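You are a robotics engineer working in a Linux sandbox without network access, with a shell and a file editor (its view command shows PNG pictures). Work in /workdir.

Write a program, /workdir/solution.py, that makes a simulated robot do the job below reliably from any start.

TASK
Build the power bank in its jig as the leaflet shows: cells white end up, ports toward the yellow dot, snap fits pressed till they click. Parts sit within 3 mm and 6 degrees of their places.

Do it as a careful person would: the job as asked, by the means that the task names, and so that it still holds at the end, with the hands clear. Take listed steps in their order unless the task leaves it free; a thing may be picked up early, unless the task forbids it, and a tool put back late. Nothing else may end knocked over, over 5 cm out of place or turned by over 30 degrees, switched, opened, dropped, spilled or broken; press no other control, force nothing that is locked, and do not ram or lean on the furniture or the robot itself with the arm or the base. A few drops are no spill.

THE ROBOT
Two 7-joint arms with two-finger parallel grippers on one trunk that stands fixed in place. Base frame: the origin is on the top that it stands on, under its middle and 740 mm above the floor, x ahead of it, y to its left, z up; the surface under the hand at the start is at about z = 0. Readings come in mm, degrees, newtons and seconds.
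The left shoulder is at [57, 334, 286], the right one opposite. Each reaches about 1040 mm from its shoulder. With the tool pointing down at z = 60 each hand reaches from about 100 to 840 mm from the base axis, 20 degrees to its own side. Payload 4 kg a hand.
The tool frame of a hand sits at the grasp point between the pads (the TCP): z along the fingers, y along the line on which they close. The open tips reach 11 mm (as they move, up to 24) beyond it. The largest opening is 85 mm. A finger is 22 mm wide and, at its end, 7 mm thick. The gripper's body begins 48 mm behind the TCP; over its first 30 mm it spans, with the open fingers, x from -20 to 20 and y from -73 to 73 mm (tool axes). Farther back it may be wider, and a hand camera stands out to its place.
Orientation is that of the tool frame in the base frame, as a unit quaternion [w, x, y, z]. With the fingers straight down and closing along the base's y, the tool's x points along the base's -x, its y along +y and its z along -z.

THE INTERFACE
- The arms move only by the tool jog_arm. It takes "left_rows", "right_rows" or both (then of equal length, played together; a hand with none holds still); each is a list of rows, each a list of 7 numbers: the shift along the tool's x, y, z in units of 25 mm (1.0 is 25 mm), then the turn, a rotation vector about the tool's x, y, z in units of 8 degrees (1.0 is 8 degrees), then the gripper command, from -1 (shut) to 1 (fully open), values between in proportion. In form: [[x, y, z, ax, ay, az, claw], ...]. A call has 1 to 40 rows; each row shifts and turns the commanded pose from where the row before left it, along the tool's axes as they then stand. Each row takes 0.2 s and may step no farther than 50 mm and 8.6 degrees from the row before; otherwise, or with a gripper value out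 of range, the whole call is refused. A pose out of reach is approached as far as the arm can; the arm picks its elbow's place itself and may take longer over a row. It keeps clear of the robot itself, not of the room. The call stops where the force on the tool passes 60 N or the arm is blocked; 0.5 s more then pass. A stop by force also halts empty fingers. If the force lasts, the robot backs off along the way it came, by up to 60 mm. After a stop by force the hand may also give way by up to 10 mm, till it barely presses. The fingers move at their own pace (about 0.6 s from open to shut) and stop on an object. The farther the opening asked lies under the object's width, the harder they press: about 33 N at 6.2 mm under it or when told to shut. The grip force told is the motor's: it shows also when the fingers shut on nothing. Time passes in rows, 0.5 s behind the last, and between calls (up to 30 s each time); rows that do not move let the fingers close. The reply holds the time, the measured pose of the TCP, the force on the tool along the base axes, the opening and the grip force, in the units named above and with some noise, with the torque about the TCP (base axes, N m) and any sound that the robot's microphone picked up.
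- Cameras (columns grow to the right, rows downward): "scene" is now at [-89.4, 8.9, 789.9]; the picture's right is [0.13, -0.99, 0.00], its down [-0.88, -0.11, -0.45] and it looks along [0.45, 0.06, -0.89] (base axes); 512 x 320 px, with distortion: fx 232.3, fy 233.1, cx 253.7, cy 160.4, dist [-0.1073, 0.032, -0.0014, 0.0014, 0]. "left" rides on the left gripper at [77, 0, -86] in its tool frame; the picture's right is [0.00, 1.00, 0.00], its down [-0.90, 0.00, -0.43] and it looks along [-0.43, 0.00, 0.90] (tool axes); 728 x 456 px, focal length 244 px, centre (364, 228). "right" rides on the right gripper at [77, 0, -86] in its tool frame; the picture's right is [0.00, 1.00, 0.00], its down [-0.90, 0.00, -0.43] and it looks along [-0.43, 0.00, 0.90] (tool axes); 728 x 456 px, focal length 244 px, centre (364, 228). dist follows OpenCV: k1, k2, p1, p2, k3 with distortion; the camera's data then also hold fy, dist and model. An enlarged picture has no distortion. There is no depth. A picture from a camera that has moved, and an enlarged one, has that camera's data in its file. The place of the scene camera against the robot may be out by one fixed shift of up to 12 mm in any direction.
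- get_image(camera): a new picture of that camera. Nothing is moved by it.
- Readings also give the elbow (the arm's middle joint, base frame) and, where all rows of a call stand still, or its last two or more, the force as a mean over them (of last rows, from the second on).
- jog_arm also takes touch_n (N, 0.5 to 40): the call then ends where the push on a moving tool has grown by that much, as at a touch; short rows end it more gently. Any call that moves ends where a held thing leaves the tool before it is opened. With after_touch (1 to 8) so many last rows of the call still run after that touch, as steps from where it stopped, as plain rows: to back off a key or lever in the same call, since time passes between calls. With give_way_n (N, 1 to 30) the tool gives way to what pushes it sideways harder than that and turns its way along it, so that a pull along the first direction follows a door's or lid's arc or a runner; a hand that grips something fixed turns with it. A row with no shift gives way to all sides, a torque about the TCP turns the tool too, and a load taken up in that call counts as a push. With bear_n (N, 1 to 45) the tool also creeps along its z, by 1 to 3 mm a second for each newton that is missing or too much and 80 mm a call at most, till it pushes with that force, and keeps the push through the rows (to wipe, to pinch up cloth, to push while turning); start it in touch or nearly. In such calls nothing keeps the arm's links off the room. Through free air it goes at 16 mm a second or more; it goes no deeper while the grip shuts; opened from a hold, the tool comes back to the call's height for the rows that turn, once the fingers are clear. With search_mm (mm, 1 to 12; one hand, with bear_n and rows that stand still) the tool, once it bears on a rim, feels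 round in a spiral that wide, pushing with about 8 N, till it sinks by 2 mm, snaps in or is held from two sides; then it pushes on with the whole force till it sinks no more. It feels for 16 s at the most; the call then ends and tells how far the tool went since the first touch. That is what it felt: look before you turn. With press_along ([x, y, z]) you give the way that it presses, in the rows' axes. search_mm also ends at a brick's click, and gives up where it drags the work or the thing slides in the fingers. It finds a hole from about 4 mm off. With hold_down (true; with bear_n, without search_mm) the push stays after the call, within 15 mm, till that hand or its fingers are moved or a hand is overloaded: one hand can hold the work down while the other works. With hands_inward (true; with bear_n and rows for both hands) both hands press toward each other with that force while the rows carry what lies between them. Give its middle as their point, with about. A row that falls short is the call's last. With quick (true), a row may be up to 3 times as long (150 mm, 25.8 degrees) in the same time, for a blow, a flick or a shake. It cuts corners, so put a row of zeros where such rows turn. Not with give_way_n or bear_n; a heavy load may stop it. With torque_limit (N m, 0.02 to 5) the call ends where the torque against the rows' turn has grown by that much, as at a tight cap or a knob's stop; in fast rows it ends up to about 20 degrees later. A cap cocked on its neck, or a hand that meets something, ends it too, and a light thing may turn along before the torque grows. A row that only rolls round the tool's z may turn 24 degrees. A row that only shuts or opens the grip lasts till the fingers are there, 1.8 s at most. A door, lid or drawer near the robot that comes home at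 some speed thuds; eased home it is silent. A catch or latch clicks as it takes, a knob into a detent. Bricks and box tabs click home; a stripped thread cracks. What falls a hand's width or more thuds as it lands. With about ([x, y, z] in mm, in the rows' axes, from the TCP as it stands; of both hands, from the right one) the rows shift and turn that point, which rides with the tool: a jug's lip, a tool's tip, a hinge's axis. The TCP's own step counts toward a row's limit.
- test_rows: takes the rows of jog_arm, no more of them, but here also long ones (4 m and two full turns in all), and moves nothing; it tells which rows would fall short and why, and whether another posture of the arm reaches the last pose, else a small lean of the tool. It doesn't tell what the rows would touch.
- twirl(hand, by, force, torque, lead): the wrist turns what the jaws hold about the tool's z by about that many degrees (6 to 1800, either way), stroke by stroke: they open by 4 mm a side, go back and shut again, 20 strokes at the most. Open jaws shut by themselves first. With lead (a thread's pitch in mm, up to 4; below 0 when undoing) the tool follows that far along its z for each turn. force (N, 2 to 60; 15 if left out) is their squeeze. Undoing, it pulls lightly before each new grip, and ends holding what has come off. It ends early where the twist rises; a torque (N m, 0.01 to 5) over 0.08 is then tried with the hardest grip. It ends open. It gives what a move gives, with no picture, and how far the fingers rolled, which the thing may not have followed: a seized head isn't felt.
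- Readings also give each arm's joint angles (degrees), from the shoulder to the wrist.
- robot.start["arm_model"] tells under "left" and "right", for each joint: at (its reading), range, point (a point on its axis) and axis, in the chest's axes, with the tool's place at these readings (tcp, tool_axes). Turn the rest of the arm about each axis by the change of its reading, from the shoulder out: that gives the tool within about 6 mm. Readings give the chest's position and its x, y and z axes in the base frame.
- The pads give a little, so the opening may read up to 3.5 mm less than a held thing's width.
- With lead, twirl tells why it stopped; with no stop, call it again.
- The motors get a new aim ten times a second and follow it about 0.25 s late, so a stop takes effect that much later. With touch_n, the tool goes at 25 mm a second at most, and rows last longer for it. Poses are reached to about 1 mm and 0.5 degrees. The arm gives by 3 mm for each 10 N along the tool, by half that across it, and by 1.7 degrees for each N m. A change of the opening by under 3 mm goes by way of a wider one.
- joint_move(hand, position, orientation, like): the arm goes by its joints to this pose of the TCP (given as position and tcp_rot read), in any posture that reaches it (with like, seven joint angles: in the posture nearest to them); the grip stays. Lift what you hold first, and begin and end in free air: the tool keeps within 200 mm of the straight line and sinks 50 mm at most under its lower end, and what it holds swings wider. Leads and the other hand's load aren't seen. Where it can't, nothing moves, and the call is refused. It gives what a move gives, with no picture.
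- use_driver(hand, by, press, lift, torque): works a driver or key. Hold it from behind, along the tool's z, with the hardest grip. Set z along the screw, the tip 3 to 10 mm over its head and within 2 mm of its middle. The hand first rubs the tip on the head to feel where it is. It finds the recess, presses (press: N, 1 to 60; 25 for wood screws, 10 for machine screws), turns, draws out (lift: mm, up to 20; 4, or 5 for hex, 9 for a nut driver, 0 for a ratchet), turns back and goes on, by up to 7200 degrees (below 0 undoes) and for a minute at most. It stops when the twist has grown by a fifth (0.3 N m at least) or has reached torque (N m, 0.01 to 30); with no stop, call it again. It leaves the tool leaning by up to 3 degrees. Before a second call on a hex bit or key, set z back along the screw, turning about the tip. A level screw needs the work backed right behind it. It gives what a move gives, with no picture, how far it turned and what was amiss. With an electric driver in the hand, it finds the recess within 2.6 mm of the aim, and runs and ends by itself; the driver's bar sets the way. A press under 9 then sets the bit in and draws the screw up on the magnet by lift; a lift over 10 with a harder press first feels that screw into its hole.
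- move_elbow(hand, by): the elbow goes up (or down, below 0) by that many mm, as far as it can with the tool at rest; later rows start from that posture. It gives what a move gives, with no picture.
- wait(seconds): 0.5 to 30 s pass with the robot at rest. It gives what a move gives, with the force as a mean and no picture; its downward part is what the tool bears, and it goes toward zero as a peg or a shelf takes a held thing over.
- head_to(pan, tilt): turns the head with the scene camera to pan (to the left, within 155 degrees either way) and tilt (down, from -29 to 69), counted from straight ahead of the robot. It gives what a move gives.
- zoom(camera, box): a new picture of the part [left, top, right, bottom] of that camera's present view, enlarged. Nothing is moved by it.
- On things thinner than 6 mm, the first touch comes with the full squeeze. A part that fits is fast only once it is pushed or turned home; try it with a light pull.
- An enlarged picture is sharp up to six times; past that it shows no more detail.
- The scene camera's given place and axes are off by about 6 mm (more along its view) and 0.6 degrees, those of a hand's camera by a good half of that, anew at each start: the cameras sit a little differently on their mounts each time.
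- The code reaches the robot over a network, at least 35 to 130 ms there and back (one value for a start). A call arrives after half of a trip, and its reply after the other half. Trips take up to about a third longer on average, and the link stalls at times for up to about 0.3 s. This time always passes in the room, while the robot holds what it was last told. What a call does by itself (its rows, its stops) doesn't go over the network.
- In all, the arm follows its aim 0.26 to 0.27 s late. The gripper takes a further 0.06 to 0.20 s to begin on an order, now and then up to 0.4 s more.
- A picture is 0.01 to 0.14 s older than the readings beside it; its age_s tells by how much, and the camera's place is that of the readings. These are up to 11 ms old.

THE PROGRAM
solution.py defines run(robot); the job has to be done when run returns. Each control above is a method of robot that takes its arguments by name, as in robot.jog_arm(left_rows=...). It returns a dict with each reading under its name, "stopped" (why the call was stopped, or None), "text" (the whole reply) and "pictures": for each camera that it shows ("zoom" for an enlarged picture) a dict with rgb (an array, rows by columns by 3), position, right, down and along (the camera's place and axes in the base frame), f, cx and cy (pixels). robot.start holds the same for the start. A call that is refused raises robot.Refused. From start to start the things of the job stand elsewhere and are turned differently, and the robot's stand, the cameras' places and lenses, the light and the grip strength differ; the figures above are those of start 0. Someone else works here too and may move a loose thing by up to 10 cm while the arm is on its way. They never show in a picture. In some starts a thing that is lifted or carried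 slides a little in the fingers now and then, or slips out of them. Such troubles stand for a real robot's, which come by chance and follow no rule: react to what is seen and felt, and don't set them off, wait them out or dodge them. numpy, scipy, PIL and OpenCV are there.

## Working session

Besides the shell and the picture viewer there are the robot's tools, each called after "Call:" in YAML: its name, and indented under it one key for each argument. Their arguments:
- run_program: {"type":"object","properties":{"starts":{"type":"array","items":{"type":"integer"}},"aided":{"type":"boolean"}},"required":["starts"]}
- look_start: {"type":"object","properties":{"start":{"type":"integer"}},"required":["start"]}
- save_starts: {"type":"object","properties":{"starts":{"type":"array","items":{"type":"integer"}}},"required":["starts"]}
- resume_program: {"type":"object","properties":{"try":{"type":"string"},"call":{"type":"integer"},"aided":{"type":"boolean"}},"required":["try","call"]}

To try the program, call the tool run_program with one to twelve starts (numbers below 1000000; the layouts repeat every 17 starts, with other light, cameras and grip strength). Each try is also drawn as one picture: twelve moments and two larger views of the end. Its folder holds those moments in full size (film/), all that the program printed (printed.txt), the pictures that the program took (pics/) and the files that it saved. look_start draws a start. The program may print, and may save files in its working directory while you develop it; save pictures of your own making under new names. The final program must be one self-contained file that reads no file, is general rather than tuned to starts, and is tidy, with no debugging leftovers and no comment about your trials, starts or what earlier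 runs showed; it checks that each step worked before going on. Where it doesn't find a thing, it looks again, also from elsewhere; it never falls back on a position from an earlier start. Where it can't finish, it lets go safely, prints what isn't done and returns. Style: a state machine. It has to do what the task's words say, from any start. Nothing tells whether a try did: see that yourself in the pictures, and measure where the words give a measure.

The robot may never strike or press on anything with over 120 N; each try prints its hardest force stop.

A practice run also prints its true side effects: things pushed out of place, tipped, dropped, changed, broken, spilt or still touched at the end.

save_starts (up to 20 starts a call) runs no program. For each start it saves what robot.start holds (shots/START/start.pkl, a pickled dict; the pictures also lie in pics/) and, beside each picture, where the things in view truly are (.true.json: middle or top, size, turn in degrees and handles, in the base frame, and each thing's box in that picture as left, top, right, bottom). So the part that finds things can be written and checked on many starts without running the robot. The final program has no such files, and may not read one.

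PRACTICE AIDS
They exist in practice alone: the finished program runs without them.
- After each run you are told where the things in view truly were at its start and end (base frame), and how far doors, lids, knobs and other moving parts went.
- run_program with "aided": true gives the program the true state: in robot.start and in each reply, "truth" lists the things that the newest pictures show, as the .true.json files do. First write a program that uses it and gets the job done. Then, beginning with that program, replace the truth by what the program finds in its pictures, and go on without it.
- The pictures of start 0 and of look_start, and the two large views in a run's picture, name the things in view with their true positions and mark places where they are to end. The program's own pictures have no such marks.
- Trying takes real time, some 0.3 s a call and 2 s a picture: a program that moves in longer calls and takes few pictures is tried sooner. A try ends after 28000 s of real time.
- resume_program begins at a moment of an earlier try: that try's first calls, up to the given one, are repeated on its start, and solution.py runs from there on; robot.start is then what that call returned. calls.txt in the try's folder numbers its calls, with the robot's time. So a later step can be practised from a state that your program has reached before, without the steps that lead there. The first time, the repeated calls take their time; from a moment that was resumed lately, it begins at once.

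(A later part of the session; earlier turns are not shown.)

Call:
resume_program:
  try: "029_start112"
  call: 491

```text
start 112: the program ran to its end; ended at 914 s after 33 calls; force stops 0; side effects: none; picture: runs/032_start112/film.png
truly, at the start (base frame, mm): purple cell middle [445.0, 245.0, 33.0], turned -130.0 degrees; purple cell middle [348.0, 35.0, 33.0], turned 136.0 degrees; purple cell middle [400.0, -27.0, 33.0], turned -146.0 degrees; purple cell middle [406.0, 44.0, 33.0], turned -80.0 degrees; purple cell middle [434.0, -204.0, 33.0], turned 137.0 degrees; purple cell middle [484.0, -215.0, 33.0], turned 21.0 degrees; red cell holder middle [216.0, 21.0, 9.0], turned 91.0 degrees; white bottom cap middle [162.0, -151.0, 7.0], turned -96.0 degrees; black cell holder middle [295.0, 219.0, 13.0], turned 96.0 degrees; charge board middle [356.0, -353.0, 7.0], turned -96.0 degrees; torch reflector middle [221.0, -294.0, 6.0], turned 52.0 degrees; teal sleeve middle [523.0, -459.0, 46.0], turned -57.0 degrees; white top cap middle [370.0, -534.0, 5.0], turned 86.0 degrees; orange button middle [487.0, -134.0, 5.0], turned -80.0 degrees; yellow torch lens middle [270.0, -277.0, 5.0], turned -5.0 degrees; dust stopper middle [329.0, -194.0, 5.0], turned 103.0 degrees
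truly, at the end (base frame, mm): white bottom cap middle [380.0, -170.0, 19.0], turned -90.0 degrees; charge board middle [380.0, -170.0, 104.0], turned -90.0 degrees; torch reflector middle [380.0, -210.0, 104.0], turned 97.0 degrees; teal sleeve middle [380.0, -170.0, 65.0], turned 90.0 degrees; white top cap middle [380.0, -170.0, 115.0], turned -90.0 degrees; orange button middle [487.0, -134.0, 5.0], turned -80.0 degrees; yellow torch lens middle [270.0, -277.0, 5.0], turned -5.0 degrees; dust stopper middle [209.0, -190.0, 7.0], turned 111.0 degrees; dust stopper middle [290.0, -24.0, 5.0], turned 180.0 degrees; power bank leaflet middle [630.0, -121.0, 133.0], turned -90.0 degrees; board holder leaflet middle [429.0, 650.0, 133.0], turned -90.0 degrees; jaw block middle [190.0, 467.0, 9.0], turned -84.0 degrees
int_move {} [ 379.8 -170.1  117.1] w 27.5 F [ 1.1 -0.1  0.9] M [-0.03  0.02 -0.02] None 
RESNAP 3
jog_arm {} [ 379.9 -170.1  117.2] w 27.5 F [ 1.2 -0.2 -0.1] M [ 0.04 -0.01 -0.02] None 
jog_arm {'touch_n': 6} [ 379.8 -170.1  117.2] w 27.5 F [ 0.3 -0.5 -4.8] M [ 0.03 -0.12  0.01] None 
jog_arm {'touch_n': 3} [ 380.  -170.1  117.2] w 27.5 F [-0.1 -1.   0.5] M [ 0.02 -0.03 -0.03] None stopped in row 5 (right hand): the force
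jog_arm {'bear_n': 12} [ 380.1 -170.   117.1] w 27.5 F [-1.5  0.7 10.8] M [ 0.05 -0.08  0.01] None 
joint_move {} [ 380.  -170.1  117.2] w 27.5 F [-0.7  0.7  0.6] M [ 0.01 -0.06 -0.01] None 
jog_arm {'bear_n': 24} [ 380.1 -170.1  117.1] w 27.5 F [-0.6 -0.8 24.4] M [0.02 0.04 0.02] None 
joint_move {} [ 380.  -170.1  117.1] w 27.5 F [-0.8 -0.1  0.8] M [ 0.01 -0.03  0.  ] None 
RESNAP 8
jog_arm {} [ 380.  -170.1  117.1] w 27.5 F [ 0.8 -1.   0. ] M [ 0.03 -0.06  0.01] None 
jog_arm {'touch_n': 6} [ 379.9 -170.3  117.1] w 27.5 F [0.3 0.1 0.1] M [ 0.08 -0.04  0.01] None stopped in row 3 (right hand): the force
jog_arm {'touch_n': 3} [ 380.  -170.2  117.1] w 27.5 F [0.2 0.6 1.3] M [ 0.02 -0.02 -0.01] None stopped in row 4 (right hand): the force
jog_arm {'bear_n': 12} [ 380.1 -170.1  117.1] w 27.5 F [-0.5  0.  10.8] M [ 0.11 -0.04  0.  ] None 
joint_move {} [ 380.1 -170.1  117.1] w 27.5 F [-0.6 -0.2  0. ] M [ 0.02 -0.05 -0.03] None 
jog_arm {'bear_n': 24} [ 380.1 -170.   117.1] w 27.5 F [-0.7 -0.9 23.6] M [ 0.03  0.02 -0.01] None 
joint_move {} [ 379.9 -170.1  117.1] w 27.5 F [-0.4  0.3  0.5] M [ 0.01  0.   -0.01] None 
RESNAP 25
jog_arm {} [ 379.9 -170.1  117.1] w 27.5 F [ 0.6  0.2 -0.1] M [0.01 0.   0.  ] None 
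jog_arm {'touch_n': 6} [ 379.9 -170.1  117.1] w 27.5 F [ 0.1 -0.5 -1. ] M [ 0.01 -0.02  0.03] None stopped in row 3 (right hand): the force
jog_arm {'touch_n': 3} [ 380.  -170.1  117.1] w 27.5 F [0.8 0.4 0.1] M [-0.01  0.    0.02] None stopped in row 4 (right hand): the force
jog_arm {'bear_n': 12} [ 380.1 -170.1  117.1] w 27.5 F [-0.8 -0.7 11.2] M [ 0.1  -0.08  0.01] None 
joint_move {} [ 380.1 -170.1  117.1] w 27.5 F [-0.3  0.6  1.1] M [ 0.02 -0.03 -0.02] None 
jog_arm {'bear_n': 24} [ 380.  -170.   117.1] w 27.5 F [-0.8 -1.1 21.6] M [0.04 0.01 0.01] None 
joint_move {} [ 380.1 -170.1  117.1] w 27.5 F [-0.8  0.4  0.5] M [0.04 0.04 0.  ] None 
jog_arm {} [ 380.  -170.1  117. ] w 37.7 F [ 0.1  0.4 -0.1] M [0.   0.01 0.01] snap 
   TEXT ['heard: snap']
jog_arm {} [ 380.3 -169.2  157.2] w 37.7 F [0.3 0.9 0.8] M [ 0.    0.   -0.02] None
```

```bash
cd /workdir; sed 's/  */ /g' $(ls -d runs/*/ | tail -1)printed.txt | cut -c1-200
```

```text
jog_arm {} [ 379.9 -164.1 148.6] w 41.9 F [0. 0.5 0.2] M [-0.01 0.01 0. ] None 
jog_arm {} [ 379.9 -169.6 147.5] w 41.9 F [ 0.1 -0.2 -0.4] M [0.01 0.05 0. ] None 
jog_arm {} [ 379.2 -168.8 116.9] w 41.9 F [-0.2 -0.3 0.1] M [-0.01 0.03 0. ] None 
joint_move {} [ 380. -170. 117.2] w 41.9 F [ 0. -0.1 0.3] M [-0.03 0. -0.02] None 
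jog_arm {} [ 379.9 -170.1 117.2] w 27.5 F [-1. -0.5 0.7] M [-0.03 0.01 -0.01] snap, pop 
 TEXT ['heard: snap, pop']
wait {} [ 379.9 -170.1 117.2] w 27.5 F [0.8 0.7 1.5] M [-0.02 0.02 -0.03] None 
RESNAP 0
jog_arm {'bear_n': 12} [ 380.1 -170.2 117.2] w 27.5 F [-1.3 -0.2 11.3] M [-0.04 -0.06 0. ] None 
joint_move {} [ 380.1 -170.2 117.2] w 27.5 F [ 0.4 -0.5 0.6] M [ 0.01 -0.01 0. ] None 
jog_arm {'bear_n': 24} [ 380. -170. 117.1] w 27.5 F [-1.7 -0.8 24. ] M [0.02 0.05 0. ] None 
joint_move {} [ 379.8 -170.1 117.1] w 27.5 F [ 1.1 -0.1 0.9] M [-0.03 0.02 -0.02] None 
RESNAP 3
jog_arm {} [ 379.9 -170.1 117.2] w 27.5 F [ 1.2 -0.2 -0.1] M [ 0.04 -0.01 -0.02] None 
jog_arm {'touch_n': 6} [ 379.8 -170.1 117.2] w 27.5 F [ 0.3 -0.5 -4.8] M [ 0.03 -0.12 0.01] None 
jog_arm {'touch_n': 3} [ 380. -170.1 117.2] w 27.5 F [-0.1 -1. 0.5] M [ 0.02 -0.03 -0.03] None stopped in row 5 (right hand): the force
jog_arm {'bear_n': 12} [ 380.1 -170. 117.1] w 27.5 F [-1.5 0.7 10.8] M [ 0.05 -0.08 0.01] None 
joint_move {} [ 380. -170.1 117.2] w 27.5 F [-0.7 0.7 0.6] M [ 0.01 -0.06 -0.01] None 
jog_arm {'bear_n': 24} [ 380.1 -170.1 117.1] w 27.5 F [-0.6 -0.8 24.4] M [0.02 0.04 0.02] None 
joint_move {} [ 380. -170.1 117.1] w 27.5 F [-0.8 -0.1 0.8] M [ 0.01 -0.03 0. ] None 
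RESNAP 8
jog_arm {} [ 380. -170.1 117.1] w 27.5 F [ 0.8 -1. 0. ] M [ 0.03 -0.06 0.01] None 
jog_arm {'touch_n': 6} [ 379.9 -170.3 117.1] w 27.5 F [0.3 0.1 0.1] M [ 0.08 -0.04 0.01] None stopped in row 3 (right hand): the force
jog_arm {'touch_n': 3} [ 380. -170.2 117.1] w 27.5 F [0.2 0.6 1.3] M [ 0.02 -0.02 -0.01] None stopped in row 4 (right hand): the force
jog_arm {'bear_n': 12} [ 380.1 -170.1 117.1] w 27.5 F [-0.5 0. 10.8] M [ 0.11 -0.04 0. ] None 
joint_move {} [ 380.1 -170.1 117.1] w 27.5 F [-0.6 -0.2 0. ] M [ 0.02 -0.05 -0.03] None 
jog_arm {'bear_n': 24} [ 380.1 -170. 117.1] w 27.5 F [-0.7 -0.9 23.6] M [ 0.03 0.02 -0.01] None 
joint_move {} [ 379.9 -170.1 117.1] w 27.5 F [-0.4 0.3 0.5] M [ 0.01 0. -0.01] None 
RESNAP 25
jog_arm {} [ 379.9 -170.1 117.1] w 27.5 F [ 0.6 0.2 -0.1] M [0.01 0. 0. ] None 
jog_arm {'touch_n': 6} [ 379.9 -170.1 117.1] w 27.5 F [ 0.1 -0.5 -1. ] M [ 0.01 -0.02 0.03] None stopped in row 3 (right hand): the force
jog_arm {'touch_n': 3} [ 380. -170.1 117.1] w 27.5 F [0.8 0.4 0.1] M [-0.01 0. 0.02] None stopped in row 4 (right hand): the force
jog_arm {'bear_n': 12} [ 380.1 -170.1 117.1] w 27.5 F [-0.8 -0.7 11.2] M [ 0.1 -0.08 0.01] None 
joint_move {} [ 380.1 -170.1 117.1] w 27.5 F [-0.3 0.6 1.1] M [ 0.02 -0.03 -0.02] None 
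jog_arm {'bear_n': 24} [ 380. -170. 117.1] w 27.5 F [-0.8 -1.1 21.6] M [0.04 0.01 0.01] None 
joint_move {} [ 380.1 -170.1 117.1] w 27.5 F [-0.8 0.4 0.5] M [0.04 0.04 0. ] None 
jog_arm {} [ 380. -170.1 117. ] w 37.7 F [ 0.1 0.4 -0.1] M [0. 0.01 0.01] snap 
 TEXT ['heard: snap']
jog_arm {} [ 380.3 -169.2 157.2] w 37.7 F [0.3 0.9 0.8] M [ 0. 0. -0.02] None 
```

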